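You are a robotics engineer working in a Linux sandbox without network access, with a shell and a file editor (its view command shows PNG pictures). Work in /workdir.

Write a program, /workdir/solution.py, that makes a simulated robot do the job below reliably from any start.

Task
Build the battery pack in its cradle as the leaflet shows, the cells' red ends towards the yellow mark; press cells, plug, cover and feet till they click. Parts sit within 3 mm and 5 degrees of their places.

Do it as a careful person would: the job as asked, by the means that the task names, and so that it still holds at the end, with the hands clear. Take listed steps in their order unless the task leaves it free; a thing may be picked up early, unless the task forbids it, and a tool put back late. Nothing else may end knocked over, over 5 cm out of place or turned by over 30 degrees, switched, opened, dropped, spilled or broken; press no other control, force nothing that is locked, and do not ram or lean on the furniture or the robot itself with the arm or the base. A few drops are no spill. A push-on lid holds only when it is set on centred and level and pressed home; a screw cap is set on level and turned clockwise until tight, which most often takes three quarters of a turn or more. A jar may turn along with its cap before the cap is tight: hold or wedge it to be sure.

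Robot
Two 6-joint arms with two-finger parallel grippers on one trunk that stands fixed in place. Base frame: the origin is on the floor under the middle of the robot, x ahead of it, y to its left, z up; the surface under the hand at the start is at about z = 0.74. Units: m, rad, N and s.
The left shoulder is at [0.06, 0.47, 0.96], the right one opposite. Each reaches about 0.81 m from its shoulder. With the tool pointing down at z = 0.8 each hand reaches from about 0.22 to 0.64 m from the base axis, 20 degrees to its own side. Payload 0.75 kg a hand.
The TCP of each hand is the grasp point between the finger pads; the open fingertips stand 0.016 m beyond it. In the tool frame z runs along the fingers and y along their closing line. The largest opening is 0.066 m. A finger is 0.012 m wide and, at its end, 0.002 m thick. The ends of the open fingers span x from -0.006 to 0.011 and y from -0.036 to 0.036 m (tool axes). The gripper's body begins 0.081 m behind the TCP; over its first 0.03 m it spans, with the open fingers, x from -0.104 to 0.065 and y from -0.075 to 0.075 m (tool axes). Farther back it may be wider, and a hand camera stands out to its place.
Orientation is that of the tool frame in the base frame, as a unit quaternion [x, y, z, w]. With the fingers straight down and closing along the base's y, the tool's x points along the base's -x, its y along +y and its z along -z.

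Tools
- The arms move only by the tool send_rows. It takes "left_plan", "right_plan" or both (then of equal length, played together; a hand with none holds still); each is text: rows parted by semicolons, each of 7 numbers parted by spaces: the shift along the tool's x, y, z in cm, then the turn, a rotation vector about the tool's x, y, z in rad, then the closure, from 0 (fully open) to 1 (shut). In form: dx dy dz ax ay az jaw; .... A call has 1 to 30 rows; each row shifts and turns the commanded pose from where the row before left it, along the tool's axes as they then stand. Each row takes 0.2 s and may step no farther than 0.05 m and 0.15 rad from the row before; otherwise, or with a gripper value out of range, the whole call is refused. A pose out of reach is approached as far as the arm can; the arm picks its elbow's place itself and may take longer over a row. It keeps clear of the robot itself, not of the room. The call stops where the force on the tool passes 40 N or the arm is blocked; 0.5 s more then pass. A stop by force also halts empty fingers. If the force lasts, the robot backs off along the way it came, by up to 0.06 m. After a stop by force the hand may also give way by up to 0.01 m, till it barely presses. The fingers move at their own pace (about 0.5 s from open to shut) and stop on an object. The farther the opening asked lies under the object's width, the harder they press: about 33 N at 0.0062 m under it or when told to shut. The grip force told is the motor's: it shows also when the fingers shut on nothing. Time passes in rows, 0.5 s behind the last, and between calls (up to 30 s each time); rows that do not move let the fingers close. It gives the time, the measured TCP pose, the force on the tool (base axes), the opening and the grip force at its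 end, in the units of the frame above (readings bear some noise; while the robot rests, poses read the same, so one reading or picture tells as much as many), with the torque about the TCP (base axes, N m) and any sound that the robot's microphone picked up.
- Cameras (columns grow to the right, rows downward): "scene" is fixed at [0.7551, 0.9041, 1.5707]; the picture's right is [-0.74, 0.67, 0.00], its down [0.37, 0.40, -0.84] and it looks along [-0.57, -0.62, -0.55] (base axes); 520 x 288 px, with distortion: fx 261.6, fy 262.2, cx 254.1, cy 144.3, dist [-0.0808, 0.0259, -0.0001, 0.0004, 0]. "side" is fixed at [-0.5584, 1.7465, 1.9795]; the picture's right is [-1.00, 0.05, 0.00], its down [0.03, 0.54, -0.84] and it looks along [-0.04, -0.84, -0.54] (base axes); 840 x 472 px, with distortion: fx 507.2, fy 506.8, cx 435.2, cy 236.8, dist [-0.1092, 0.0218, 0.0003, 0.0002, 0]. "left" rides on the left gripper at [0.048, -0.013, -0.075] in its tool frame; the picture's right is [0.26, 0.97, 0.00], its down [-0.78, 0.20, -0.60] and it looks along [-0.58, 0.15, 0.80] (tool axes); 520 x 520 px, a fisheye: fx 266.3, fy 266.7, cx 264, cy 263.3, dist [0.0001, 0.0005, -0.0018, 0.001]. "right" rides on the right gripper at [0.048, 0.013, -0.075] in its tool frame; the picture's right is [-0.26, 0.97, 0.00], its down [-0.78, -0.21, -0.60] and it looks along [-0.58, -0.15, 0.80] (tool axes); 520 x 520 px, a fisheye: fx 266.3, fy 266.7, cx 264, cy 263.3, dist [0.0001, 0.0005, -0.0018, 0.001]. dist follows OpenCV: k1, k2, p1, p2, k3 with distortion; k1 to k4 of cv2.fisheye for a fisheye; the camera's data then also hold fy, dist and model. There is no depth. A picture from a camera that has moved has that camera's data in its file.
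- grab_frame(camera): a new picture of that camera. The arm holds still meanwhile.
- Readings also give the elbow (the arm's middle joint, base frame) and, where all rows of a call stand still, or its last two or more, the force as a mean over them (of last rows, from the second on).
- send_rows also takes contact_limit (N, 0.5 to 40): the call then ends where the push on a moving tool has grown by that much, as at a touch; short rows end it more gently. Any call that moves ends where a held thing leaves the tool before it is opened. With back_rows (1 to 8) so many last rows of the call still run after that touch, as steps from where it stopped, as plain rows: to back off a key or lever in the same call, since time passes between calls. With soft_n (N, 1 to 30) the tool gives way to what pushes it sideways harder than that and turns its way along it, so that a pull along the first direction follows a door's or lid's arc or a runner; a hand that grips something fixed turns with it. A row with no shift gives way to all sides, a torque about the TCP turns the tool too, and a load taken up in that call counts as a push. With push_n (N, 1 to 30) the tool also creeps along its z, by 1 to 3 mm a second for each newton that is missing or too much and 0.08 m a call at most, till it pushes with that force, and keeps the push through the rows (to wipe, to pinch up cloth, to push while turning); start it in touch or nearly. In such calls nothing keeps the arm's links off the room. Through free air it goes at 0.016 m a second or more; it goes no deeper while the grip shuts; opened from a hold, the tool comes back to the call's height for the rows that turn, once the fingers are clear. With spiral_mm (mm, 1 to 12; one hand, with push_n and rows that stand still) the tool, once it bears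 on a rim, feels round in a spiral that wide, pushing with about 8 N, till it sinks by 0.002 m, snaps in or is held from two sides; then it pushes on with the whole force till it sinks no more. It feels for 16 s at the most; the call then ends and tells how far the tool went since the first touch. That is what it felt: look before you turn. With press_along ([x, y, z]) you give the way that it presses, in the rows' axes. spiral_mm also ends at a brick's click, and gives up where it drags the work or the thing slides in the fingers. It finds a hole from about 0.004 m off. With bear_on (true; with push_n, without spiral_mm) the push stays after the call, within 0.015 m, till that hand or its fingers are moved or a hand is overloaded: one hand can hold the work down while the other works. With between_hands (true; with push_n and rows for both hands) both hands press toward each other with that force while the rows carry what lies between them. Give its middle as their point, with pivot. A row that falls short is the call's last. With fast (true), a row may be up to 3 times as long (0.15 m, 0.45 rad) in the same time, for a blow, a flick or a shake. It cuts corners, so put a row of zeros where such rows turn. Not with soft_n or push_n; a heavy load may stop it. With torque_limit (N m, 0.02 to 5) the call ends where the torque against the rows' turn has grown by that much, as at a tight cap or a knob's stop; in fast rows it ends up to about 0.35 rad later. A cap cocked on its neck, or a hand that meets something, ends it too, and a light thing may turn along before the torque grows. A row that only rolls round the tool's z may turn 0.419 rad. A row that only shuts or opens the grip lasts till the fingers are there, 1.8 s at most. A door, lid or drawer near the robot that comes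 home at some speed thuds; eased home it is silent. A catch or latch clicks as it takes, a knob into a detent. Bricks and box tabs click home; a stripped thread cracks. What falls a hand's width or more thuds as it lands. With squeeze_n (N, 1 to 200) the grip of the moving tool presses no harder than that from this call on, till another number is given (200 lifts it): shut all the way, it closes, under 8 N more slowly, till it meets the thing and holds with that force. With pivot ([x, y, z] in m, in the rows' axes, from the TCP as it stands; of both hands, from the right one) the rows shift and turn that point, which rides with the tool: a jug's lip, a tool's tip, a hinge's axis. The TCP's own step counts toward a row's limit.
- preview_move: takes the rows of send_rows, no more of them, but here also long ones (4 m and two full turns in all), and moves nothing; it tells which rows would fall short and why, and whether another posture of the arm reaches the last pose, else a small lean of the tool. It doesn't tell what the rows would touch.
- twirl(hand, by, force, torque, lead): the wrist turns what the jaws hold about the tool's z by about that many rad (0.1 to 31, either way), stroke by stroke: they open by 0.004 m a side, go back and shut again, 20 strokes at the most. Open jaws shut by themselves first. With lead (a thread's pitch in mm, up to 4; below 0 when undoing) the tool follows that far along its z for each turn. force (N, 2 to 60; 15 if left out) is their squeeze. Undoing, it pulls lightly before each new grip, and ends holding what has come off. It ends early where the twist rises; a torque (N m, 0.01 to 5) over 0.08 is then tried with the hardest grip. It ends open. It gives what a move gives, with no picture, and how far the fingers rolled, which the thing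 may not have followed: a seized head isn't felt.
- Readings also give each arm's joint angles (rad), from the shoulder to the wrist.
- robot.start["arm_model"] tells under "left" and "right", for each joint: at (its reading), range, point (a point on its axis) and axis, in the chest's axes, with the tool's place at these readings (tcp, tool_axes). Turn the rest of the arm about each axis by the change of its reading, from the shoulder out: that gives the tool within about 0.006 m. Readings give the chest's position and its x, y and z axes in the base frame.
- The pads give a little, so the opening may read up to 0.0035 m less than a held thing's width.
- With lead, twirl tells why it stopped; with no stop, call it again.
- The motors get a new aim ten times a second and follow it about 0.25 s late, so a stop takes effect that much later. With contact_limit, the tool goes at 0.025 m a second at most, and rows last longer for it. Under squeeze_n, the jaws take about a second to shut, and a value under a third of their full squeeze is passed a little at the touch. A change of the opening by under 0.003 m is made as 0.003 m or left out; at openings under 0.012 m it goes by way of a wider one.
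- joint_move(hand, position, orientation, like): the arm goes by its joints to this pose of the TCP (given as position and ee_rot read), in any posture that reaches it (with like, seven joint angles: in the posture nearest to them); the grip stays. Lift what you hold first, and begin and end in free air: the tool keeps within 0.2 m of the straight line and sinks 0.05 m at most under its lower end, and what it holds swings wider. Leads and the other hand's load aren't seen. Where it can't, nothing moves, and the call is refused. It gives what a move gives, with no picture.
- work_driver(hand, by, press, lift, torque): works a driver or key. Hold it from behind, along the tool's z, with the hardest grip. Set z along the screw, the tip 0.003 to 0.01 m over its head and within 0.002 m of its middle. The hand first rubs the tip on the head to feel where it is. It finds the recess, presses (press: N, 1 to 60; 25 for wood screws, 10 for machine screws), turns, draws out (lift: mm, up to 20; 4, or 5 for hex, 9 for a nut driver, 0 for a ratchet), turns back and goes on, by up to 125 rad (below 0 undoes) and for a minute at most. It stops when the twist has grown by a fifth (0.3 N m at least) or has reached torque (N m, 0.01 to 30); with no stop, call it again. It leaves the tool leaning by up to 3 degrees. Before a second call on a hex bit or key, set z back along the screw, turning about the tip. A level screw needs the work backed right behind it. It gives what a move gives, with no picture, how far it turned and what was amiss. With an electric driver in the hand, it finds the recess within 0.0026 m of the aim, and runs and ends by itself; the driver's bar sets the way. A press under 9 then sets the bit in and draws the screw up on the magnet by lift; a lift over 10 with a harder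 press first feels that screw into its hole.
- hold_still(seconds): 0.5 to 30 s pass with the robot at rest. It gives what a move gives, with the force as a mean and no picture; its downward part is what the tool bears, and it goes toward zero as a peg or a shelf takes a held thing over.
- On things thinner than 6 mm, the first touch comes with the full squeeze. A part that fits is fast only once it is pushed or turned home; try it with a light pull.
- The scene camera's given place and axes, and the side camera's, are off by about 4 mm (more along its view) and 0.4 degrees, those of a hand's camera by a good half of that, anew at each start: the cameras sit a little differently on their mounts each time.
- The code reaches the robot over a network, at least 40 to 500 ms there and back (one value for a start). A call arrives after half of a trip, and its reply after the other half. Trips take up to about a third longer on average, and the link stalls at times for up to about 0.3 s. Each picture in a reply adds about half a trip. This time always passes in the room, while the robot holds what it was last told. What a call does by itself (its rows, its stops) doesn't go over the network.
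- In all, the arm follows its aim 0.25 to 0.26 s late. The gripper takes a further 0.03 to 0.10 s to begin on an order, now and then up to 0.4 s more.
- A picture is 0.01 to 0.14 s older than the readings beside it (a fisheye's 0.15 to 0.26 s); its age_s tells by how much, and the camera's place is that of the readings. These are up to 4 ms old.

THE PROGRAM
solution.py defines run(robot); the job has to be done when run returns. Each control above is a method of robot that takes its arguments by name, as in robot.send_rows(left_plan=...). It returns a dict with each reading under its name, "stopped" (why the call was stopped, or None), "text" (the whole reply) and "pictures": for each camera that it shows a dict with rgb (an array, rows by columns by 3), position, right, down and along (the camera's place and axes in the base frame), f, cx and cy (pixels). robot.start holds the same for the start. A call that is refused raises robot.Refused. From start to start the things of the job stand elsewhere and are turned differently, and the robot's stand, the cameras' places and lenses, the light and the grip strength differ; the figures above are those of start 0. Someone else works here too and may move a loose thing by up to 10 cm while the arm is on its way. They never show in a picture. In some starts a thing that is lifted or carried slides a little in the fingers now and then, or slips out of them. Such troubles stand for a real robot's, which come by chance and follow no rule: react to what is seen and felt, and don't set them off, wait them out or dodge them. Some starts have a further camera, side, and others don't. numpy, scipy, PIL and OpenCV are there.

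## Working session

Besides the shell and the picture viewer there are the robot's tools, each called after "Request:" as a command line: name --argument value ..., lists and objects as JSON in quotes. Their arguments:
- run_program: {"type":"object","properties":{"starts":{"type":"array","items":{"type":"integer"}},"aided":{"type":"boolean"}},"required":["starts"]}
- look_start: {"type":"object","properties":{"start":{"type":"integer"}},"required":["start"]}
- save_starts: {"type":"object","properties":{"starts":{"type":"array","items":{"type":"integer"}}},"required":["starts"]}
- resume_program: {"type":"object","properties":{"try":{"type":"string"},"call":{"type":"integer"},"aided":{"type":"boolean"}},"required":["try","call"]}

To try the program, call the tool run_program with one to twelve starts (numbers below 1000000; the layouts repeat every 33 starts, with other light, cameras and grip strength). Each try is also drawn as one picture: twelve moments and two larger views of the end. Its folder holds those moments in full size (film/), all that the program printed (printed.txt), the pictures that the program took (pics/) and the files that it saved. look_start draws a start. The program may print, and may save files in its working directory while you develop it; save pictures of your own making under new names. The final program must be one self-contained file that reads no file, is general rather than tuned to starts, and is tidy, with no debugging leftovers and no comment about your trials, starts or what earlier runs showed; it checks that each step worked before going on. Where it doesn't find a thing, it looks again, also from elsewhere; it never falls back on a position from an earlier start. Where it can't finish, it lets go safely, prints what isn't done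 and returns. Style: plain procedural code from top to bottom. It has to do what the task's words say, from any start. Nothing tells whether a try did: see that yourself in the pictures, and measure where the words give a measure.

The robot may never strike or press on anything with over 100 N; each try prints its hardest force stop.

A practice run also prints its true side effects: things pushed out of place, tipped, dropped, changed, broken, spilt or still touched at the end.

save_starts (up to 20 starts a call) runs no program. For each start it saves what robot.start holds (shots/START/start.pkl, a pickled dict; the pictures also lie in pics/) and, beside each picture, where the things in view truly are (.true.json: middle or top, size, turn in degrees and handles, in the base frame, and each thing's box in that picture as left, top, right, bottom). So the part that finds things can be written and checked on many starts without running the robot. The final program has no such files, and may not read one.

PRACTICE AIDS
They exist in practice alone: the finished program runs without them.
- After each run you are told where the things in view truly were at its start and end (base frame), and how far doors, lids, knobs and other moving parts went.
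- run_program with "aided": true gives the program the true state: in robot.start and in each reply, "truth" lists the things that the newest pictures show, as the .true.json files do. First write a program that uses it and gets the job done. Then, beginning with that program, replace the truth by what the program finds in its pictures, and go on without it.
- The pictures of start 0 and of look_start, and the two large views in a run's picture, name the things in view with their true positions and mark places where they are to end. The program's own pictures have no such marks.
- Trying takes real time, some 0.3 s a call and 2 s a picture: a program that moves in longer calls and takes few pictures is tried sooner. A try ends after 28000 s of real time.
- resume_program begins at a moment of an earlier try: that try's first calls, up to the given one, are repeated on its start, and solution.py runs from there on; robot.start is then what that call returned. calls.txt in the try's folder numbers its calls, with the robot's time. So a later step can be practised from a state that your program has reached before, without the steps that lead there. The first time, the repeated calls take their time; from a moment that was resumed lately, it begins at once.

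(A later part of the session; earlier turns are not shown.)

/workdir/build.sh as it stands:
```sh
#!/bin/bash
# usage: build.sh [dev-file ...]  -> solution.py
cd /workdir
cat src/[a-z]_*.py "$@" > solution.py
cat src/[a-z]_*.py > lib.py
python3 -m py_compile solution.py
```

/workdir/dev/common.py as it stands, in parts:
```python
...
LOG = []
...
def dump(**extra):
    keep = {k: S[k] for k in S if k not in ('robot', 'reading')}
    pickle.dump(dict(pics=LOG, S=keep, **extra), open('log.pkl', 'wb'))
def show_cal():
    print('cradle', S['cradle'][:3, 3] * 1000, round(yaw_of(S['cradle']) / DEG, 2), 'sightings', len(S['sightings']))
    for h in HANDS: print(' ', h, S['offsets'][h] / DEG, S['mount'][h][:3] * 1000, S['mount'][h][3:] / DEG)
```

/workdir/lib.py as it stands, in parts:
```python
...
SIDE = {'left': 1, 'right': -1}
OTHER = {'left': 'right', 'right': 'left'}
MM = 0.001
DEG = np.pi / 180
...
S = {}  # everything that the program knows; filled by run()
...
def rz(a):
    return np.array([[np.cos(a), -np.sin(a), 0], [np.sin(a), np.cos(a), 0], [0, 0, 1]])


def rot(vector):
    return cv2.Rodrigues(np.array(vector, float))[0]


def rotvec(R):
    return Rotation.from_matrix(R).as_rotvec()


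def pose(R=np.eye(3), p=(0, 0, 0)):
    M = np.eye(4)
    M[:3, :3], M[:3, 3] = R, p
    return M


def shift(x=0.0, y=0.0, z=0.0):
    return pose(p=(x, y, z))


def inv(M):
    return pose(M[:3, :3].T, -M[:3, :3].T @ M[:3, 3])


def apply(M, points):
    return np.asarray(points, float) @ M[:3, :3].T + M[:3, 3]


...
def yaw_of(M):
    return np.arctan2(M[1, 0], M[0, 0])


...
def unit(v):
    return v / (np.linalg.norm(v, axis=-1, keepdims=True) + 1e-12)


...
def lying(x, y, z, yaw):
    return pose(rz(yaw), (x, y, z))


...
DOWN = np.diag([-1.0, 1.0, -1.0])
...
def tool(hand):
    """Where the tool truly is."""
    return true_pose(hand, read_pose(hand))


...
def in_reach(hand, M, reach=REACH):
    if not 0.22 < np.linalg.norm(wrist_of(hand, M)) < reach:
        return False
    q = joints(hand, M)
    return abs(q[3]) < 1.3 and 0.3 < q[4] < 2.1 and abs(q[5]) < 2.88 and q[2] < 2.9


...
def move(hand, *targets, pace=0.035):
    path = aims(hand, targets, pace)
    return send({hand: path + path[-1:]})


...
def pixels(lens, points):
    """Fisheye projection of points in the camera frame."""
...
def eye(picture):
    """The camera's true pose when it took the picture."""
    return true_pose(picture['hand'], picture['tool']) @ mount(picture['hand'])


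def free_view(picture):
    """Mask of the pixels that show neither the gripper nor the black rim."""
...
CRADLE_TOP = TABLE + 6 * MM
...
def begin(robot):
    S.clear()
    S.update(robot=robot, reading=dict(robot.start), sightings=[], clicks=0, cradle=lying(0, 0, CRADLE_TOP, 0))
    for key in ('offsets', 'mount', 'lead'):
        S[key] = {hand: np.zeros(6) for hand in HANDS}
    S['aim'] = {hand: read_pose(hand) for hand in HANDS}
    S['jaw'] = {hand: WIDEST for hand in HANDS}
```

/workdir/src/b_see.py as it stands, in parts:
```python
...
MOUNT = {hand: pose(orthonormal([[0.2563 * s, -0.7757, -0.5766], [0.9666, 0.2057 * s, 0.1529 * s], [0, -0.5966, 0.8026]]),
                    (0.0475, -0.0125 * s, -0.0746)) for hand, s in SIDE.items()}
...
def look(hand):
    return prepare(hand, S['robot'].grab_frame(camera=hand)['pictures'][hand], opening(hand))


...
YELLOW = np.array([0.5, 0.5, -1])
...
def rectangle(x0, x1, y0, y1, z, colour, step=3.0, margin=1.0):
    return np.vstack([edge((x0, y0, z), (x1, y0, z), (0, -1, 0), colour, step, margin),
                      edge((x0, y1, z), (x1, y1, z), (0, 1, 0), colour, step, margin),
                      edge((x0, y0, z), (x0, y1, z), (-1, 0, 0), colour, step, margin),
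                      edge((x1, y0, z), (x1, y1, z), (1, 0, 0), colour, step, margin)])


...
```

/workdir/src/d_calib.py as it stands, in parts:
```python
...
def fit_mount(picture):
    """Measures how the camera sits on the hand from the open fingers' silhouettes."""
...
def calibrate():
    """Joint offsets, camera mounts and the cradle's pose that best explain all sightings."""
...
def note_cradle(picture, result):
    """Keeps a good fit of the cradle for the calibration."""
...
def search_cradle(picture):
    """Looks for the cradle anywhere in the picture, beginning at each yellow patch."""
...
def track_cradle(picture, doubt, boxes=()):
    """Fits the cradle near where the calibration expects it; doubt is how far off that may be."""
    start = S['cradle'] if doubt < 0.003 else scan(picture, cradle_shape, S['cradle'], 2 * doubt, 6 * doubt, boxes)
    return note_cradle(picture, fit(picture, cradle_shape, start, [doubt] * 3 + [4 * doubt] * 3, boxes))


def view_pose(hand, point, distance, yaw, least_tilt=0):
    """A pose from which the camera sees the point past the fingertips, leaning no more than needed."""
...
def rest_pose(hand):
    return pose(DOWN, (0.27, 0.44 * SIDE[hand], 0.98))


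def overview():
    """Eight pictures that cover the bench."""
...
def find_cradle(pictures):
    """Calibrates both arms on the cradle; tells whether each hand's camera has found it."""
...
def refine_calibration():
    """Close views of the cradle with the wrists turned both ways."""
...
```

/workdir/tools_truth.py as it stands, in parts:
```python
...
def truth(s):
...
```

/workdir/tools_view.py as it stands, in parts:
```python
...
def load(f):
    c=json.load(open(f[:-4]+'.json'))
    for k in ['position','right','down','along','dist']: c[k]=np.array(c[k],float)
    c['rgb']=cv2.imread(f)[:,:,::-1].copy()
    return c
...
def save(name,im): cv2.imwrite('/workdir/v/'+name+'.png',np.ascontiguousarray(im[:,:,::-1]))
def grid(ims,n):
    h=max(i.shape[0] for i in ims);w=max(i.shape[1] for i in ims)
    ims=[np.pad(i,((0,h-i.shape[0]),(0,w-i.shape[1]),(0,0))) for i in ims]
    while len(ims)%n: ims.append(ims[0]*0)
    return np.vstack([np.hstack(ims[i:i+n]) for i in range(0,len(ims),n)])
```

```bash
cd /workdir && cat src/c_shapes.py src/d_calib.py src/z_run.py dev/common.py dev/survey.py tools_truth.py tools_view.py
```

```text
# ---------------------------------------------------------------- the things' shapes (mm)

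# The silhouettes of the open fingers in the tool frame: ends of each edge and the way out of it.
FINGER_EDGES = [((7.5, 32.8, 16.7), (0.6, 32.4, 15.2), (0, 0, 1)), ((7.5, -33.3, 16.7), (0.6, -32.6, 15.3), (0, 0, 1)),
                ((-1.05, 32.25, 12.01), (-16.46, 36.15, -41.5), (-1, -1, 0)),
                ((-1.45, -32.28, 12.11), (-17.68, -35.61, -41.22), (-1, 1, 0)),
                ((8.62, 34.4, 14.78), (11.53, 62.45, -21.17), (1, 1, 0.5)),
                ((8.44, -34.94, 14.76), (12.53, -63.35, -20.83), (1, -1, 0.5))]
CRADLE_TOP = TABLE + 6 * MM
CRADLE_EDGES = np.vstack([rectangle(-137, 137, -40, 40, 0, BRIGHT, 4, 5), edge((135.6, -22, 0), (135.6, 22, 0), (1, 0, 0), YELLOW),
                          *(edge((128, 21.8 * s, 0), (135.6, 21.8 * s, 0), (0, s, 0), YELLOW, 2) for s in (1, -1))])


def cradle_shape(viewer):
    return CRADLE_EDGES


# ---------------------------------------------------------------- calibration

def fit_mount(picture):
    """Measures how the camera sits on the hand from the open fingers' silhouettes."""
    hand = picture['hand']
    mirror = np.array([1, -SIDE[hand], 1])
    outline = np.vstack([edge(a * mirror, b * mirror, out * mirror, DARK, 2, 0.5) for a, b, out in FINGER_EDGES])
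    whole = dict(picture, free=np.ones_like(picture['free']))
    camera = eye(picture)
    result = fit(whole, lambda viewer: outline @ np.eye(12), camera @ inv(mount(hand)), [0.003] * 3 + [0.004] * 3,
                 radii=(14, 9, 5, 3, 2, 2))
    if result['share'] > 0.5:
        S['sightings'].append((hand, None, inv(camera) @ result['pose'], loosened(result['info'], 0.2 * MM, 0.1 * DEG)))


def loosened(info, length, angle):
    """The information that is left if a random shift and turn of that size come on top."""
    return info @ np.linalg.inv(np.eye(6) + np.diag([length ** 2] * 3 + [angle ** 2] * 3) @ info)


def carried_over(X, origin):
    """Turns a twist about origin, in base axes, into one of the pose X in its own axes."""
    R = X[:3, :3].T
    return np.block([[R, R @ np.cross(X[:3, 3] - origin, np.eye(3))], [np.zeros((3, 3)), R]])


def calibrate():
    """Joint offsets, camera mounts and the cradle's pose that best explain all sightings."""
    spread = np.r_[[1 * DEG, 0.7 * DEG, 0.7 * DEG, 2.5 * DEG, 2.5 * DEG, 2.5 * DEG, *[2.2 * MM] * 3, *[0.25 * DEG] * 3] * 2,
                   1, 1, 1 * MM, 1]
    for _ in range(4):
        X = S['cradle']
        now = np.r_[S['offsets']['left'], S['mount']['left'], S['offsets']['right'], S['mount']['right'],
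                    0, 0, X[2, 3] - CRADLE_TOP, 0]
        H, g = np.diag(spread ** -2.0), now / spread ** 2
        for hand, q, seen, info in S['sightings']:
            first = 12 * HANDS.index(hand)
            J = np.zeros((6, 28))
            frame, arm = (np.eye(4), None) if q is None else forward(hand, q + S['offsets'][hand])
            thing = np.eye(4) if q is None else X
            camera = frame @ mount(hand)
            J[:, first + 6:first + 12] = -carried_over(thing, camera[:3, 3]) @ np.kron(np.eye(2), camera[:3, :3])
            if q is not None:
                J[:, first:first + 6] = -carried_over(X, frame[:3, 3]) @ arm
                J[:, 24:] = np.eye(6)[:, [0, 1, 2, 5]]
            miss = untwist(inv(camera @ seen) @ thing)
            weight = info / (1 + miss @ info @ miss / 25)
            H, g = H + J.T @ weight @ J, g + J.T @ weight @ miss
        step = -np.linalg.solve(H, g)
        for first, hand in zip((0, 12), HANDS):
            S['offsets'][hand] = S['offsets'][hand] + step[first:first + 6]
            S['mount'][hand] = S['mount'][hand] + step[first + 6:first + 12]
        S['cradle'] = X @ lying(*step[24:])


def note_cradle(picture, result):
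    """Keeps a good fit of the cradle for the calibration."""
    if result['count'] < 50 or result['share'] < 0.55:
        return False
    S['sightings'].append((picture['hand'], joints(picture['hand'], picture['tool']), inv(eye(picture)) @ result['pose'],
                           loosened(result['info'], 0.3 * MM, 0.08 * DEG)))
    return True


def colours(image, seen):
    """Masks of the colours that matter, judged against the bench's own grey."""
    r, g, b = np.moveaxis(image / np.maximum(np.median(image[seen], 0), 20), -1, 0)
    level = (r + g + b) / 3
    masks = {'green': (g > 1.3 * r) & (g > 1.2 * b) & (g > 0.35), 'red': (r > 1.7 * g) & (r > 0.45),
             'yellow': (b < 0.6 * g) & (r > g) & (r < 1.55 * g) & (r > 0.6), 'blue': (b > 1.4 * r) & (b > 1.1 * g) & (b > 0.45),
             'dark': level < 0.5}
    return dict({name: mask & seen for name, mask in masks.items()}, level=level, warm=r - b)


def blobs(mask, places, least, most):
    """The points (x, y) of each patch of the mask whose area in mm2 lies between least and most."""
    cell = (np.linalg.norm(places[0, 1] - places[0, 0]) / MM) ** 2
    count, labels, stats, _ = cv2.connectedComponentsWithStats(mask.astype(np.uint8))
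    return [places[labels == i][:, :2] for i in range(1, count) if least < stats[i, 4] * cell < most]


def extent(points):
    """Middle, length, width and direction of the smallest rectangle around the points."""
    middle, (length, width), angle = cv2.minAreaRect((points / MM).astype(np.float32))
    if length < width:
        length, width, angle = width, length, angle + 90
    return np.array(middle) * MM, length * MM, width * MM, angle * DEG


def search_cradle(picture):
    """Looks for the cradle anywhere in the picture, beginning at each yellow patch."""
    camera = eye(picture)
    image, seen, places = top_view(picture, shift(*(camera[:2, 3] + 0.1 * camera[:2, 2]), CRADLE_TOP), 0.35, 0.35, 1.5 * MM)
    masks = colours(image, seen)
    best = {'count': 0, 'share': 0}
    for patch in blobs(masks['yellow'], places, 120, 900):
        middle, length, width, angle = extent(patch)
        if not 0.03 < length < 0.06 or width > 0.018:
            continue
        for yaw in (angle + np.pi / 2, angle - np.pi / 2):
            X = lying(*middle, CRADLE_TOP, yaw) @ shift(-0.131)
            plate = np.abs(apply(inv(X), places)[..., :2]) < (0.12, 0.025)
            if np.median(np.r_[masks['level'][plate.all(-1) & seen], 0]) < 1.04:
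                continue
            from_mark = lambda viewer: CRADLE_EDGES - np.r_[0.131, np.zeros(11)]
            for height in (-0.012, 0, 0.012):
                start = scan(picture, from_mark, X @ shift(0.131, 0, height), 0.004, 12 * DEG) @ shift(-0.131)
                result = fit(picture, cradle_shape, start, [0.02, 0.02, 0.015, 4 * DEG, 4 * DEG, 10 * DEG], radii=(9, 7, 5, 3, 2, 2))
                best = max(best, result, key=lambda r: r['count'] * r['share'])
    return best if best['count'] > 90 and best['share'] > 0.6 else None


def track_cradle(picture, doubt, boxes=()):
    """Fits the cradle near where the calibration expects it; doubt is how far off that may be."""
    start = S['cradle'] if doubt < 0.003 else scan(picture, cradle_shape, S['cradle'], 2 * doubt, 6 * doubt, boxes)
    return note_cradle(picture, fit(picture, cradle_shape, start, [doubt] * 3 + [4 * doubt] * 3, boxes))


def view_pose(hand, point, distance, yaw, least_tilt=0):
    """A pose from which the camera sees the point past the fingertips, leaning no more than needed."""
    outward = unit(np.r_[point[:2] - shoulder(hand)[:2], 0])
    for tilt in np.arange(least_tilt, 60, 4) * DEG:
        R = rot(np.cross(outward, [0, 0, 1]) * tilt) @ rz(yaw) @ DOWN
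        M = pose(R, point - R @ (MOUNT[hand][:3, 3] + distance * unit(np.array([-0.2, 0.05 * SIDE[hand], 1]))))
        if in_reach(hand, M, 0.585):
            return M
    return None


def rest_pose(hand):
    return pose(DOWN, (0.27, 0.44 * SIDE[hand], 0.98))


def overview():
    """Eight pictures that cover the bench."""
    pictures = []
    for x, left_y, right_y in ((0.36, 0.24, -0.17), (0.36, 0.02, -0.42), (0.58, 0.02, -0.40), (0.58, 0.22, -0.17)):
        move_both({hand: [view_pose(hand, np.array([x, y, TABLE]), 0.32, -0.26 * SIDE[hand])]
                   for hand, y in zip(HANDS, (left_y, right_y))})
        pictures += [look(hand) for hand in HANDS]
    return pictures


def find_cradle(pictures):
    """Calibrates both arms on the cradle; tells whether each hand's camera has found it."""
    for picture in pictures[:6]:
        fit_mount(picture)
    calibrate()
    for hand in HANDS:
        own = [picture for picture in pictures if picture['hand'] == hand]
        found = [(search_cradle(picture), picture) for picture in own]
        found = [pair for pair in found if pair[0]]
        if not found:
            return False
        result, first = max(found, key=lambda pair: pair[0]['count'])
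        if hand == HANDS[0]:
            S['cradle'] = lying(*result['pose'][:2, 3], CRADLE_TOP, yaw_of(result['pose']))
        note_cradle(first, result)
        calibrate()
        for picture in own:
            if picture is not first and track_cradle(picture, 0.006):
                calibrate()
    return True


def refine_calibration():
    """Close views of the cradle with the wrists turned both ways."""
    for hand in HANDS:
        move(OTHER[hand], rest_pose(OTHER[hand]))
        for yaw, tilt in ((-90, 24), (90, 12)):
            point = apply(S['cradle'], [-0.04 * SIDE[hand], 0, 0])
            move(hand, view_pose(hand, point, 0.21, (yaw * SIDE[hand] - 25 * SIDE[hand]) * DEG, tilt))
            picture = look(hand)
            if track_cradle(picture, 0.005):
                calibrate()


def begin(robot):
    S.clear()
    S.update(robot=robot, reading=dict(robot.start), sightings=[], clicks=0, cradle=lying(0, 0, CRADLE_TOP, 0))
    for key in ('offsets', 'mount', 'lead'):
        S[key] = {hand: np.zeros(6) for hand in HANDS}
    S['aim'] = {hand: read_pose(hand) for hand in HANDS}
    S['jaw'] = {hand: WIDEST for hand in HANDS}


import pickle, time
np.set_printoptions(linewidth=200, suppress=True, precision=2)
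_look = look
LOG = []
def look(hand):
    p = _look(hand)
    LOG.append({k: v for k, v in p.items() if k not in ('smooth', 'free')})
    LOG[-1]['t'] = S['reading']['t']
    return p
def dump(**extra):
    keep = {k: S[k] for k in S if k not in ('robot', 'reading')}
    pickle.dump(dict(pics=LOG, S=keep, **extra), open('log.pkl', 'wb'))
def show_cal():
    print('cradle', S['cradle'][:3, 3] * 1000, round(yaw_of(S['cradle']) / DEG, 2), 'sightings', len(S['sightings']))
    for h in HANDS: print(' ', h, S['offsets'][h] / DEG, S['mount'][h][:3] * 1000, S['mount'][h][3:] / DEG)
def run(robot):
    begin(robot)
    pics = overview()
    ok = find_cradle(pics)
    errs = []
    if ok:
        refine_calibration()
        rng = np.random.default_rng(0)
        h = 'right'
        for k in range(3):
            M = view_pose(h, apply(S['cradle'], [rng.uniform(0, 0.1), 0, 0]), 0.15, rng.choice([-1.57, 1.57]))
            move(h, shift(z=0.06) @ M)
            move(h, shift(z=0.02) @ M)
            for j in range(3):
                for i in range(4):
                    r = move(h, M)
                    errs.append(np.r_[k, j, i, (tool(h)[:3, 3] - M[:3, 3]) * 1000, rotvec(tool(h)[:3, :3] @ M[:3, :3].T) / DEG])
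                M = shift(*rng.uniform(-0.002, 0.002, 2), -0.005) @ M
    print(ok, S['cradle'][:3, 3] * 1000, round(yaw_of(S['cradle']) / DEG, 2), len(S['sightings']))
    dump(errs=errs)
import json,glob,pickle
def truth(s):
    seen={}
    out=[]
    for c in ['scene','left','right','side']:
        try: d=json.load(open(f'/workdir/shots/{s}/pics/000_{c}.true.json'))
        except: continue
        for t in d['things']:
            k=(t['name'],tuple(t['centre']))
            if k not in seen:
                seen[k]=1; out.append(t)
    return out
import cv2,numpy as np,json,glob
def load(f):
    c=json.load(open(f[:-4]+'.json'))
    for k in ['position','right','down','along','dist']: c[k]=np.array(c[k],float)
    c['rgb']=cv2.imread(f)[:,:,::-1].copy()
    return c
def proj(c,P):
    d=np.asarray(P,float)-c['position']
    x=d@c['right'];y=d@c['down'];z=d@c['along']
    r=np.hypot(x,y)+1e-12;th=np.arctan2(r,z);k=c['dist']
    t2=th*th
    td=th*(1+t2*(k[0]+t2*(k[1]+t2*(k[2]+t2*k[3]))))
    return np.stack([c['cx']+c['f']*td*x/r,c['cy']+c['fy']*td*y/r],-1)
def plane(c,o,u,v,w,h):
    g=np.array(o)+np.arange(w)[None,:,None]*np.array(u)+np.arange(h)[:,None,None]*np.array(v)
    m=proj(c,g).astype(np.float32)
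    return cv2.remap(c['rgb'],m[...,0],m[...,1],cv2.INTER_CUBIC)
def save(name,im): cv2.imwrite('/workdir/v/'+name+'.png',np.ascontiguousarray(im[:,:,::-1]))
def grid(ims,n):
    h=max(i.shape[0] for i in ims);w=max(i.shape[1] for i in ims)
    ims=[np.pad(i,((0,h-i.shape[0]),(0,w-i.shape[1]),(0,0))) for i in ims]
    while len(ims)%n: ims.append(ims[0]*0)
    return np.vstack([np.hstack(ims[i:i+n]) for i in range(0,len(ims),n)])
```

```bash
cd /workdir && cat > /tmp/e.py <<'E'
import pickle,numpy as np
np.set_printoptions(linewidth=200,suppress=True,precision=2)
for s in (1,2,22):
    d=pickle.load(open(f'runs/010_start{s}/log.pkl','rb'))
    print(s); print(np.array(d['errs'])[:24])
E
python3 /tmp/e.py; cat runs/010_start1/calls.txt | cut -c1-150 | head -40
```

```text
1
[[ 0.    0.    0.    1.36  0.14  0.06 -0.19 -0.44 -0.1 ]
 [ 0.    0.    1.    0.22 -0.52 -1.98  0.01  0.15 -0.01]
 [ 0.    0.    2.   -0.54 -1.32 -2.63 -0.3   0.13 -0.04]
 [ 0.    0.    3.   -2.59  0.33 -2.46  0.06  0.54  0.2 ]
 [ 0.    1.    0.    0.7   1.11 -0.59 -0.11 -0.17  0.  ]
 [ 0.    1.    1.   -0.95 -1.1  -5.85 -0.21  0.24  0.09]
 [ 0.    1.    2.    0.26 -1.62 -2.06 -0.51  0.08 -0.25]
 [ 0.    1.    3.   -0.34  0.13  0.24  0.23  0.41  0.26]
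 [ 0.    2.    0.    1.29  1.16  8.35  0.44 -0.8  -0.16]
 [ 0.    2.    1.    0.19  1.66  6.92  0.42 -0.25  0.28]
 [ 0.    2.    2.    1.16 -0.43  0.37  0.05 -0.54 -0.38]
 [ 0.    2.    3.   -1.93 -1.03 -1.98 -0.04  0.63  0.44]
 [ 1.    0.    0.    4.58  0.87 11.13  0.77 -1.15  0.22]
 [ 1.    0.    1.   -1.95  0.65 -0.3  -0.28  0.18 -0.33]
 [ 1.    0.    2.    0.46  0.46 -1.48  0.16  0.05  0.2 ]
 [ 1.    0.    3.   -0.2  -2.25 -3.72 -0.32  0.2   0.04]
 [ 1.    1.    0.    0.56 -0.1   6.38  0.1  -0.2  -0.03]
 [ 1.    1.    1.   -2.35  1.94 -0.69  0.45 -0.02 -0.16]
 [ 1.    1.    2.    1.43 -2.14 -0.47 -0.18  0.2   0.16]
 [ 1.    1.    3.   -0.63  1.92  2.23 -0.22 -0.24  0.2 ]
 [ 1.    2.    0.    0.19  1.61  0.17  0.53  0.07 -0.23]
 [ 1.    2.    1.   -1.42 -2.69 -4.77 -0.56  0.09  0.41]
 [ 1.    2.    2.   -0.74 -0.2  -0.54 -0.02  0.13 -0.41]
 [ 1.    2.    3.   -0.04  1.19  2.22  0.16  0.03  0.45]]
2
[[ 0.    0.    0.   -0.01 -0.93 -3.91 -0.26  0.   -0.24]
 [ 0.    0.    1.   -2.5  -0.22 -4.31 -0.36  0.55 -0.04]
 [ 0.    0.    2.    1.2   0.07 -2.82 -0.04 -0.44  0.14]
 [ 0.    0.    3.   -1.39 -1.03 -2.01 -0.55  0.53  0.18]
 [ 0.    1.    0.    1.3   1.11 -2.02  0.16 -0.06 -0.37]
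 [ 0.    1.    1.   -0.32 -0.79 -0.52  0.04 -0.02  0.12]
 [ 0.    1.    2.   -0.21 -1.2   1.99 -0.26  0.16 -0.22]
 [ 0.    1.    3.    0.8   2.01  2.85  0.69 -0.19  0.17]
 [ 0.    2.    0.   -0.92  0.96  6.38  0.04 -0.54  0.23]
 [ 0.    2.    1.   -0.05 -0.35 -0.22  0.08  0.34 -0.33]
 [ 0.    2.    2.    1.29  2.26  4.87  0.17 -0.39  0.5 ]
 [ 0.    2.    3.    1.65 -0.15 -1.02  0.25 -0.31 -0.3 ]
 [ 1.    0.    0.    2.99  3.21 12.94  0.9  -1.17  0.16]
 [ 1.    0.    1.   -0.89 -2.1  -2.73  0.16  0.37  0.14]
 [ 1.    0.    2.   -0.83 -0.29 -0.8  -0.54 -0.01 -0.49]
 [ 1.    0.    3.   -0.04  0.11  0.78 -0.16  0.21  0.1 ]
 [ 1.    1.    0.    1.6   0.83  2.34  0.99 -0.57 -0.19]
 [ 1.    1.    1.   -1.08 -2.76 -3.19 -0.9   0.6   0.17]
 [ 1.    1.    2.   -1.74  2.55 -3.11 -0.09 -0.04  0.18]
 [ 1.    1.    3.   -1.28 -2.06 -2.7  -0.57  0.78  0.03]
 [ 1.    2.    0.    2.03  1.31 -0.73  0.41 -0.36  0.11]
 [ 1.    2.    1.    0.33  0.22 -1.81 -0.13 -0.1  -0.39]
 [ 1.    2.    2.   -1.67  0.02 -1.8  -0.42  0.11  0.42]
 [ 1.    2.    3.    0.69 -1.89 -1.32  0.11  0.32 -0.52]]
22
[[ 0.    0.    0.    2.35  1.33 12.56  0.51 -1.05  0.32]
 [ 0.    0.    1.   -1.02  1.2   0.26  0.12  0.21 -0.25]
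 [ 0.    0.    2.    0.94 -0.6  -0.94 -0.14 -0.24  0.18]
 [ 0.    0.    3.   -0.77 -1.19 -0.85 -0.04  0.35 -0.2 ]
 [ 0.    1.    0.    0.17  0.1  -2.76 -0.24 -0.15 -0.1 ]
 [ 0.    1.    1.   -1.12  0.38 -2.88 -0.16  0.25 -0.07]
 [ 0.    1.    2.   -0.37 -0.62 -2.47  0.16  0.34  0.58]
 [ 0.    1.    3.    0.12 -1.26  0.06 -0.22  0.03 -0.39]
 [ 0.    2.    0.    1.72  3.18 11.93  0.98 -0.75  0.24]
 [ 0.    2.    1.    1.62  0.48  0.86  0.01 -0.37 -0.4 ]
 [ 0.    2.    2.   -1.19  0.38 -1.79 -0.18  0.05  0.4 ]
 [ 0.    2.    3.    0.16 -0.24 -1.49  0.26  0.16 -0.23]
 [ 1.    0.    0.    0.77 -1.38  0.24 -0.14 -0.19  0.08]
 [ 1.    0.    1.   -1.04 -0.01 -1.22  0.26  0.23 -0.33]
 [ 1.    0.    2.   -0.75 -0.45 -1.   -0.4  -0.11  0.41]
 [ 1.    0.    3.   -0.5   0.43  0.51 -0.13  0.32 -0.18]
 [ 1.    1.    0.    0.89 -0.11  0.03  0.26 -0.29  0.23]
 [ 1.    1.    1.   -0.79  0.06  0.04 -0.23 -0.08 -0.23]
 [ 1.    1.    2.   -0.51  0.31  0.3   0.19  0.28  0.35]
 [ 1.    1.    3.    2.54 -1.04 -0.37 -0.06 -0.41 -0.57]
 [ 1.    2.    0.   -1.16  2.48  2.17  0.16  0.14  0.32]
 [ 1.    2.    1.    0.82 -0.68 -0.62  0.17  0.12  0.04]
 [ 1.    2.    2.   -0.93 -1.58 -1.93 -0.66 -0.01  0.02]
 [ 1.    2.    3.   -0.31  0.55 -1.33  0.49  0.28  0.03]]
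1 1.7 s send_rows
2 1.8 s grab_frame
3 2.0 s grab_frame
4 4.5 s send_rows
5 4.7 s grab_frame
6 4.8 s grab_frame
7 7.2 s send_rows
8 7.3 s grab_frame
9 7.4 s grab_frame
10 9.8 s send_rows
11 9.8 s grab_frame
12 10.0 s grab_frame
13 15.3 s send_rows
14 19.3 s send_rows
15 19.4 s grab_frame
16 25.9 s send_rows
17 26.0 s grab_frame
18 29.3 s send_rows
19 33.7 s send_rows
20 33.8 s grab_frame
21 40.4 s send_rows
22 40.4 s grab_frame
23 46.2 s send_rows
24 47.4 s send_rows
25 48.4 s send_rows
26 49.4 s send_rows
27 50.5 s send_rows
28 51.5 s send_rows
29 52.5 s send_rows
30 53.5 s send_rows
31 54.5 s send_rows
32 55.5 s send_rows
33 56.5 s send_rows
34 57.5 s send_rows
35 58.5 s send_rows
36 59.5 s send_rows
37 65.5 s send_rows
38 66.5 s send_rows
39 67.7 s send_rows
40 68.7 s send_rows
```

```bash
cd /workdir && cat > /tmp/e2.py <<'E'
import pickle,numpy as np
from tools_view import *
d=pickle.load(open('runs/010_start0/log.pkl','rb'))
save('a',grid([cv2.resize(p['rgb'],(400,400),interpolation=cv2.INTER_AREA) for p in d['pics'][:8]],4))
E
PYTHONPATH=. python3 /tmp/e2.py
```

```text
Traceback (most recent call last):
  File "/tmp/e2.py", line 2, in <module>
    from tools_view import *
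  File "/workdir/tools_view.py", line 1, in <module>
    import cv2,numpy as np,json,glob
ModuleNotFoundError: No module named 'cv2'
```

View /workdir/v/a.png

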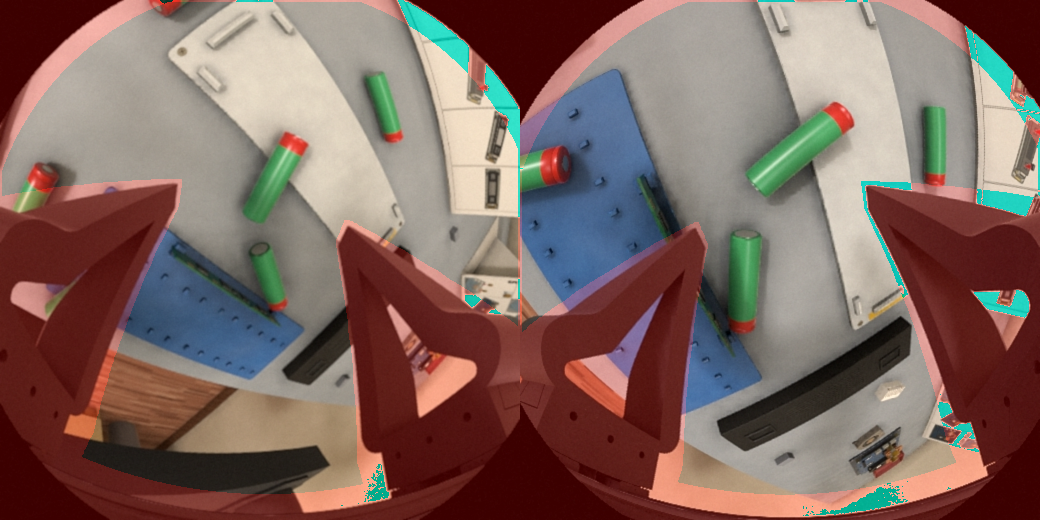

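```bash
cd /workdir && echo $PYTHONPATH && cat > py <<'E'
#!/bin/bash
cd /workdir; PYTHONPATH=/workdir:$PYTHONPATH exec python3 "$@"
E
chmod +x py; ./py /tmp/e2.py
```

```text
(no output)
```

View /workdir/v/a.png

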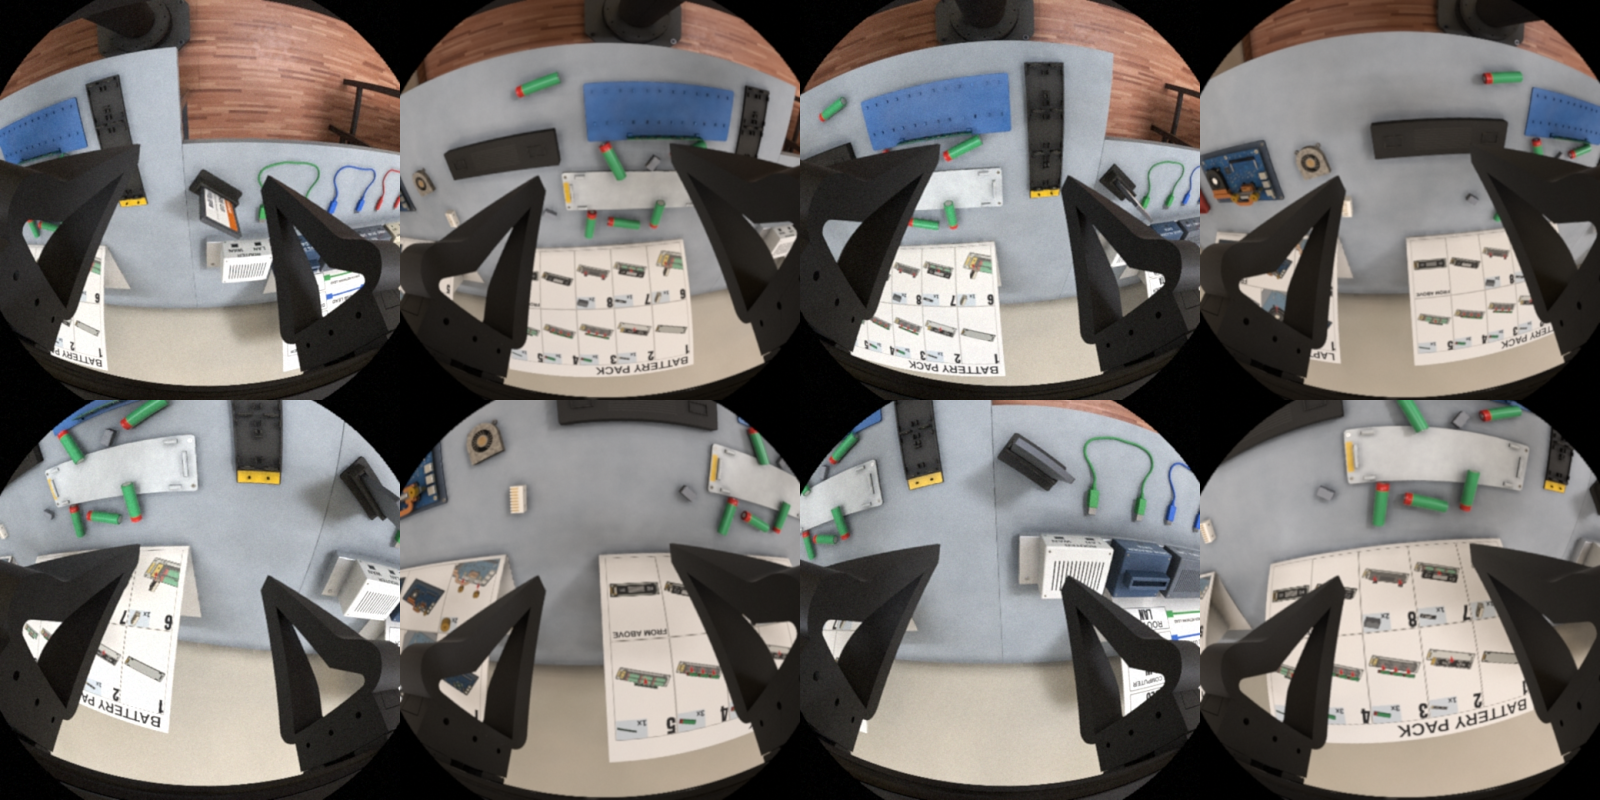

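```bash
cd /workdir && python3 - <<'E'
import re
s=open('src/d_calib.py').read()
a=s.index('def find_cradle'); b=s.index('def refine_calibration')
s=s[:a]+'''def find_cradle(pictures):
    """Calibrates both arms on the cradle; tells whether each hand's camera has found it."""
    for picture in pictures[:6]:
        fit_mount(picture)
    calibrate()
    found = sorted(((search_cradle(picture), picture) for picture in pictures), key=lambda pair: -pair[0]['count'])
    result, first = found[0]
    if not result['count']:
        return False
    S['cradle'] = lying(*result['pose'][:2, 3], CRADLE_TOP, yaw_of(result['pose']))
    for hand in (first['hand'], OTHER[first['hand']]):
        result, first = next(pair for pair in found if pair[1]['hand'] == hand)
        for along in (0.08, 0.12, 0.0):
            if not result['count']:
                move(OTHER[hand], rest_pose(OTHER[hand]))
                move(hand, view_pose(hand, apply(S['cradle'], [along, 0, 0]), 0.28, -0.26 * SIDE[hand]))
                first = look(hand)
                result = search_cradle(first)
        if not note_cradle(first, result):
            return False
        calibrate()
        for picture in pictures:
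            if picture['hand'] == hand and picture is not first and track_cradle(picture, 0.006):
                calibrate()
    return True


'''+s[b:]
s=s.replace("return best if best['count'] > 90 and best['share'] > 0.6 else None","return best if best['count'] > 90 and best['share'] > 0.6 else {'count': 0, 'share': 0}")
open('src/d_calib.py','w').write(s)
E
python3 - <<'E'
import json
from tools_truth import truth
for t in truth(0): print(json.dumps(t)[:400])
E
```

```text
{"name": "battery shell", "centre": [0.398, 0.11, 0.747], "size": [0.238, 0.058, 0.015], "yaw": 3.0, "tilt": 0, "foot_top_z": [0.74, 0.755], "box": [165, 183, 218, 219]}
{"name": "protection board", "centre": [0.388, -0.068, 0.753], "size": [0.124, 0.004, 0.018], "yaw": -88.0, "tilt": 0, "foot_top_z": [0.744, 0.762], "box": [169, 170, 183, 184]}
{"name": "battery cell", "centre": [0.566, -0.193, 0.749], "size": [0.065, 0.018, 0.018], "yaw": 171.0, "tilt": 0, "foot_top_z": [0.74, 0.758], "box": [122, 177, 138, 185]}
{"name": "battery cell", "centre": [0.542, -0.063, 0.754], "size": [0.065, 0.018, 0.018], "yaw": -2.0, "tilt": 8, "foot_top_z": [0.74, 0.767], "box": [138, 187, 153, 198]}
{"name": "battery cell", "centre": [0.565, -0.127, 0.749], "size": [0.065, 0.018, 0.018], "yaw": -102.0, "tilt": 125, "foot_top_z": [0.737, 0.762], "box": [133, 182, 138, 194]}
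{"name": "battery cell", "centre": [0.43, -0.151, 0.752], "size": [0.065, 0.018, 0.018], "yaw": -153.0, "tilt": 87, "foot_top_z": [0.739, 0.765], "box": [154, 168, 165, 177]}
{"name": "battery cell", "centre": [0.303, -0.258, 0.749], "size": [0.065, 0.018, 0.018], "yaw": -77.0, "tilt": 0, "foot_top_z": [0.74, 0.758], "box": [168, 150, 178, 157]}
{"name": "battery cell", "centre": [0.411, -0.024, 0.749], "size": [0.065, 0.018, 0.018], "yaw": -66.0, "tilt": 136, "foot_top_z": [0.736, 0.762], "box": [169, 181, 182, 188]}
{"name": "plug block", "centre": [0.549, -0.521, 0.748], "size": [0.016, 0.04, 0.02], "yaw": -95.0, "tilt": 90, "foot_top_z": [0.74, 0.756], "box": [107, 148, 117, 154]}
{"name": "battery cover", "centre": [0.41, -0.347, 0.75], "size": [0.22, 0.058, 0.021], "yaw": -86.0, "tilt": 0, "foot_top_z": [0.74, 0.761], "box": [134, 143, 163, 167]}
{"name": "rubber foot", "centre": [0.436, -0.083, 0.746], "size": [0.024, 0.014, 0.012], "yaw": -33.0, "tilt": 0, "foot_top_z": [0.74, 0.752]}
{"name": "rubber foot", "centre": [0.541, -0.271, 0.746], "size": [0.024, 0.014, 0.012], "yaw": -122.0, "tilt": 0, "foot_top_z": [0.74, 0.752]}
{"name": "cell holder", "centre": [0.349, -0.07, 0.745], "size": [0.244, 0.092, 0.01], "yaw": -88.0, "tilt": 0, "foot_top_z": [0.74, 0.75], "box": [163, 161, 204, 192]}
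{"name": "leaflet", "centre": [0.734, -0.189, 0.873], "size": [0.42, 0.193, 0.265], "yaw": -87.0, "tilt": 0, "foot_top_z": [0.74, 1.005], "box": [46, 136, 134, 241]}
{"name": "dusty fan", "centre": [0.447, -0.57, 0.746], "size": [0.054, 0.058, 0.012], "yaw": -78.0, "tilt": 0, "foot_top_z": [0.74, 0.752], "box": [120, 138, 133, 146]}
{"name": "laptop drive", "centre": [0.492, 0.275, 0.795], "size": [0.07, 0.007, 0.1], "yaw": -125.0, "tilt": 0, "foot_top_z": [0.745, 0.845], "box": [189, 209, 196, 238]}
```

```bash
cd /workdir && cat >> dev/common.py <<'E'
def truth_of(things, name):
    return [t for t in things if t['name'] == name]
def all_truth(s):
    import json
    out = {}
    for c in ['scene', 'left', 'right', 'side']:
        try: d = json.load(open(f'/workdir/shots/{s}/pics/000_{c}.true.json'))
        except Exception: continue
        for t in d['things']: out[(t['name'], tuple(t['centre']))] = t
    return list(out.values())
E
cat > dev/close.py <<'E'
def close_view(hand, point, distance, yaw, tilt_vec=(0, 0, 0), tag=''):
    R = rot(np.array(tilt_vec) * DEG) @ rz(yaw) @ DOWN
    M = pose(R, point - R @ (MOUNT[hand][:3, 3] + distance * unit(np.array([-0.2, 0.05 * SIDE[hand], 1]))))
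    if not in_reach(hand, M):
        print('no reach', tag, yaw, tilt_vec); return
    if M[2, 3] < 0.80: M[2, 3] = 0.80
    up = tool(hand); up[2, 3] = max(up[2, 3], 0.86)
    hi = M.copy(); hi[2, 3] = max(hi[2, 3], 0.86)
    if np.linalg.norm(up[:2, 3] - hi[:2, 3]) > 0.08 or np.linalg.norm(rotvec(up[:3,:3].T @ hi[:3,:3])) > 0.7: move(hand, up, hi, shift(z=0.015) @ M)
    move(hand, M)
    p = look(hand); LOG[-1]['tag'] = tag
def run(robot):
    begin(robot)
    ok = find_cradle(overview())
    refine_calibration()
    show_cal()
    move('right', rest_pose('right'))
    shell = lying(0.398, 0.11, 0.755, 3 * DEG)
    for yaw in (0, 90, -90):
        for x in (-0.09, -0.03, 0.03, 0.09):
            close_view('left', apply(shell, [x, 0, 0]), 0.135, yaw * DEG, tag='shell')
    for x in (-0.08, 0, 0.08):
        close_view('left', apply(shell, [x, 0, 0]), 0.14, 90 * DEG, (-30, 0, 0), tag='shell')
        close_view('left', apply(shell, [x, 0, 0]), 0.14, -90 * DEG, (20, 0, 0), tag='shell')
    move('left', shift(z=0.1) @ tool('left'), rest_pose('left'))
    cover = lying(0.41, -0.347, 0.761, -86 * DEG)
    for yaw in (0, 90):
        for x in (-0.08, 0, 0.08):
            close_view('right', apply(cover, [x, 0, 0]), 0.135, yaw * DEG, tag='cover')
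    close_view('right', apply(cover, [0.11, 0, 0]), 0.16, 90 * DEG, (25, 0, 0), tag='cover')
    close_view('right', apply(cover, [-0.11, 0, 0]), 0.16, -90 * DEG, (-25, 0, 0), tag='cover')
    for yaw in (0, 90, -90, 150):
        close_view('right', np.array([0.549, -0.521, 0.756]), 0.13, yaw * DEG, tag='plug')
    for yaw in (0, 90):
        close_view('right', np.array([0.541, -0.271, 0.752]), 0.135, yaw * DEG, tag='foot')
    for yaw, tv in ((0, (0, 0, 0)), (90, (0, 0, 0)), (0, (0, -25, 0)), (170, (0, 15, 0))):
        close_view('right', np.array([0.388, -0.068, 0.76]), 0.14, yaw * DEG, tv, tag='board')
    for yaw in (0, 90, -90):
        close_view('right', apply(S['cradle'], [0.11, 0, 0]), 0.145, yaw * DEG, tag='cradle')
    move('right', shift(z=0.1) @ tool('right'), rest_pose('right'))
    dump()
E
./build.sh dev/common.py dev/close.py
```

```text
(no output)
```

Request:
run_program --starts '[0]'

```text
start 0: the program ran to its end; ended at 296 s after 135 calls; force stops 0; side effects: none; picture: runs/011_start0/film.png
truly, at the start (base frame, m): battery shell middle [0.398, 0.11, 0.747], turned 3.0 degrees; protection board middle [0.388, -0.068, 0.753], turned -88.0 degrees; battery cell middle [0.566, -0.193, 0.749], turned 171.0 degrees; battery cell middle [0.542, -0.063, 0.754], turned -2.0 degrees; battery cell middle [0.565, -0.127, 0.749], turned -102.0 degrees; battery cell middle [0.43, -0.151, 0.752], turned -153.0 degrees; battery cell middle [0.303, -0.258, 0.749], turned -77.0 degrees; battery cell middle [0.411, -0.024, 0.749], turned -66.0 degrees; plug block middle [0.549, -0.521, 0.748], turned -95.0 degrees; battery cover middle [0.41, -0.347, 0.75], turned -86.0 degrees; rubber foot middle [0.436, -0.083,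 0.746], turned -33.0 degrees; rubber foot middle [0.541, -0.271, 0.746], turned -122.0 degrees; cell holder middle [0.349, -0.07, 0.745], turned -88.0 degrees; leaflet middle [0.734, -0.189, 0.873], turned -87.0 degrees; dusty fan middle [0.447, -0.57, 0.746], turned -78.0 degrees; laptop drive middle [0.492, 0.275, 0.795], turned -125.0 degrees
truly, at the end (base frame, m): battery shell middle [0.398, 0.11, 0.747], turned 3.0 degrees; protection board middle [0.388, -0.068, 0.753], turned -88.0 degrees; battery cell middle [0.566, -0.193, 0.749], turned 171.0 degrees; battery cell middle [0.542, -0.063, 0.754], turned -2.0 degrees; battery cell middle [0.565, -0.127, 0.749], turned -102.0 degrees; battery cell middle [0.43, -0.151, 0.752], turned -153.0 degrees; battery cell middle [0.303, -0.258, 0.749], turned -77.0 degrees; battery cell middle [0.411, -0.024, 0.749], turned -66.0 degrees; plug block middle [0.549, -0.521, 0.748], turned -95.0 degrees; battery cover middle [0.41, -0.347, 0.75], turned -86.0 degrees; rubber foot middle [0.436, -0.083, 0.746], turned -33.0 degrees; green network lead middle [0.466, 0.415, 0.743]; dusty fan middle [0.447, -0.57, 0.746], turned -78.0 degrees; laptop drive middle [0.495, 0.273, 0.795], turned -125.0 degrees; green plug middle [0.542, 0.461, 0.746], turned -90.0 degrees; drive holder middle [0.492, 0.275, 0.753], turned -125.0 degrees
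cradle [492.22 -92.75 745.13] -89.21 sightings 17
  left [ 0.69 -0.22  0.13  0.69  2.62  1.1 ] [0.04 0.28 0.53] [0.13 0.21 0.18]
  right [ 0.45 -0.58  0.77  1.27 -2.03 -0.43] [-1.09 -0.05  3.13] [0.2  0.08 0.04]
no reach shell -1.5707963267948966 (20, 0, 0)
```

```bash
cd /workdir && cat > off.py <<'E'
from lib import *
import lib, pickle
from tools_view import save, grid
np.set_printoptions(linewidth=200, suppress=True, precision=2)
def load_run(path):
    d = pickle.load(open(path + '/log.pkl', 'rb'))
    S.clear(); S.update(d['S'])
    for p in d['pics']:
        p['smooth'] = cv2.GaussianBlur(p['rgb'].astype(np.float32), (0, 0), 0.7)
        p['free'] = free_view(p)
    return d
def gam(im, g=0.5):
    return (255 * (np.clip(im, 0, 255) / 255.0) ** g).astype(np.uint8)
def ortho(p, frame, hx, hy, step, g=1.0, ticks=10, gain=1.0):
    """hx, hy, step in mm; y is up"""
    x, y = np.meshgrid(np.arange(-hx, hx + 1e-9, step), np.arange(hy, -hy - 1e-9, -step))
    at = pixels(p, apply(inv(eye(p)) @ frame, np.dstack([x, y, 0 * x]) * MM)).astype(np.float32)
    im = gam(cv2.remap(p['rgb'], at, None, cv2.INTER_CUBIC) * gain, g)
    if ticks:
        for t in np.arange(-(hx // ticks) * ticks, hx + 1e-9, ticks):
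            u = int(round((t + hx) / step)); cv2.line(im, (u, 0), (u, 14 if t == 0 else 6), (255, 0, 0), 1); cv2.line(im, (u, im.shape[0] - 7), (u, im.shape[0]), (255, 0, 0), 1)
        for t in np.arange(-(hy // ticks) * ticks, hy + 1e-9, ticks):
            v = int(round((hy - t) / step)); cv2.line(im, (0, v), (14 if t == 0 else 6, v), (255, 0, 0), 1); cv2.line(im, (im.shape[1] - 7, v), (im.shape[1], v), (255, 0, 0), 1)
    return im
def overlay(p, X, outline, scale=2, g=1.0, crop=None, agree=None, im=None):
    im = cv2.resize(gam(p['rgb'], g), None, fx=scale, fy=scale, interpolation=cv2.INTER_CUBIC) if im is None else im
    at = (pixels(p, apply(inv(eye(p)) @ X, outline[:, :3])) + 0.5) * scale - 0.5
    for i, a in enumerate(at):
        c = (0, 255, 255) if agree is None or agree[i] else (255, 0, 255)
        cv2.circle(im, (int(a[0] * 16), int(a[1] * 16)), 12, c, -1, cv2.LINE_AA, 4)
    if crop:
        c = at.mean(0).astype(int); h = crop * scale // 2
        im = np.pad(im, ((h, h), (h, h), (0, 0)))[max(c[1], 0):max(c[1], 0) + 2 * h, max(c[0], 0):max(c[0], 0) + 2 * h]
    return im
E
cat > /tmp/a.py <<'E'
from off import *
d=load_run('runs/011_start0')
P=[p for p in d['pics'] if p.get('tag')=='shell']
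print(len(P))
save('a',grid([gam(p['rgb'][:400],0.55) for p in (P[1],P[3],P[5],P[7],P[12],P[14])],3))
E
./py /tmp/a.py
```

```text
17
```

View /workdir/v/a.png

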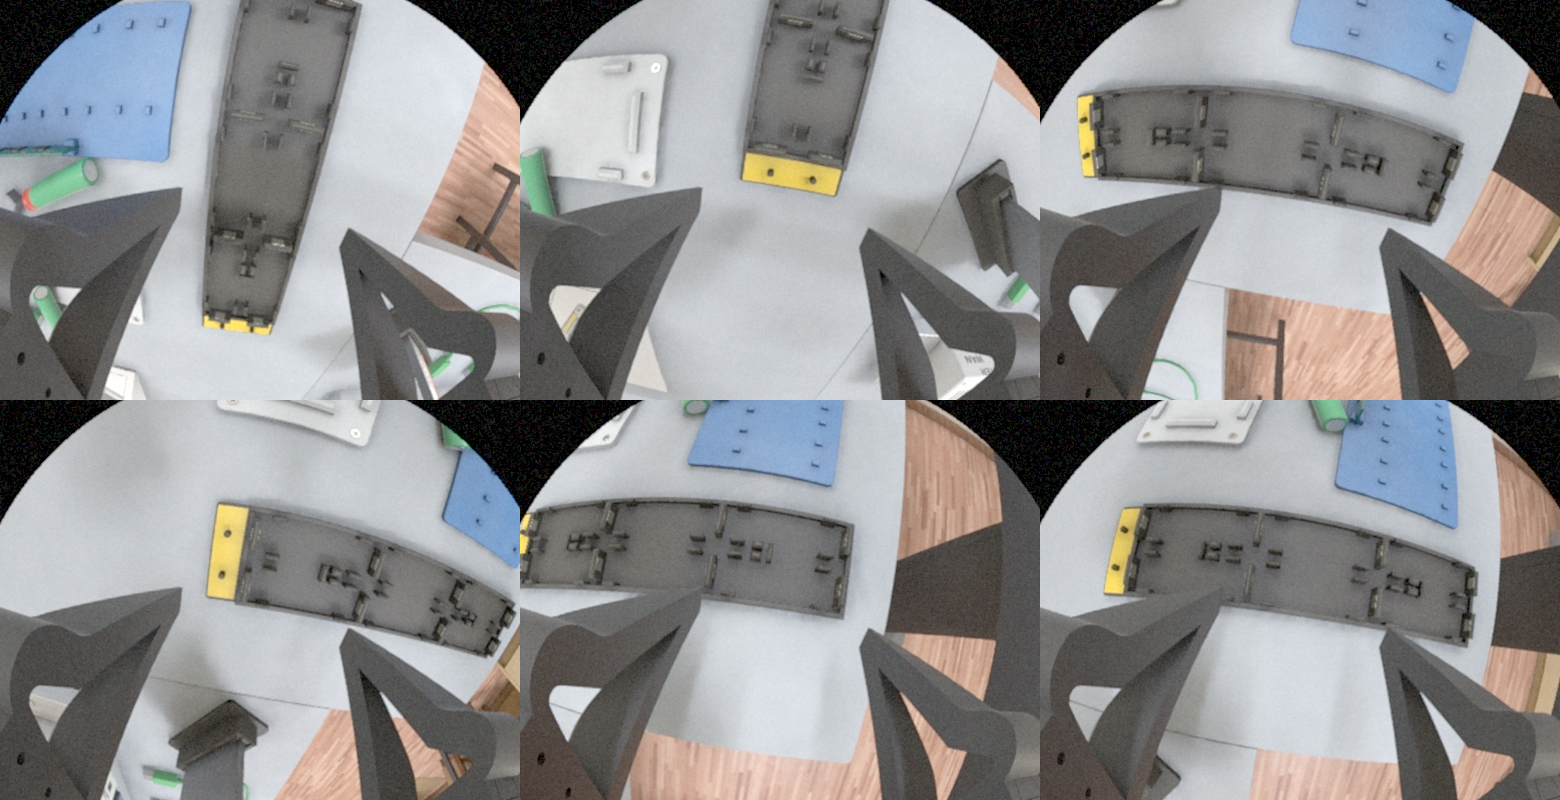

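```bash
cd /workdir && cat > /tmp/a.py <<'E'
from off import *
d=load_run('runs/011_start0')
P=[p for p in d['pics'] if p.get('tag')=='shell']
X=lying(0.398,0.11,0.74,3*DEG)
def shape(v):
    return np.vstack([rectangle(103,119,-28,28,3,YELLOW)[:]])
for p in P:
    v=apply(inv(X),eye(p)[:3,3])*1000
    print(v.round(0),end=' ')
ims=[]
for i in (7,8+3,3):
    ims.append(ortho(P[i],X@shift(0.085,0,0.003),42,36,0.125,0.6,5,1.5))
save('a',grid(ims,3))
E
./py /tmp/a.py
```

```text
[-116.   -6.  148.] [-57.  -4. 145.] [  4.  -3. 149.] [ 64.  -6. 149.] [-85. -26. 149.] [-25. -24. 145.] [ 35. -25. 145.] [ 95. -27. 151.] [-95.  28. 146.] [-37.  25. 147.] [ 25.  27. 147.] [ 86.  26. 149.] [-73.  45. 147.] [-89. -21. 152.] [  7.  44. 148.] [ -8. -21. 155.] [ 87.  44. 147.] 
```

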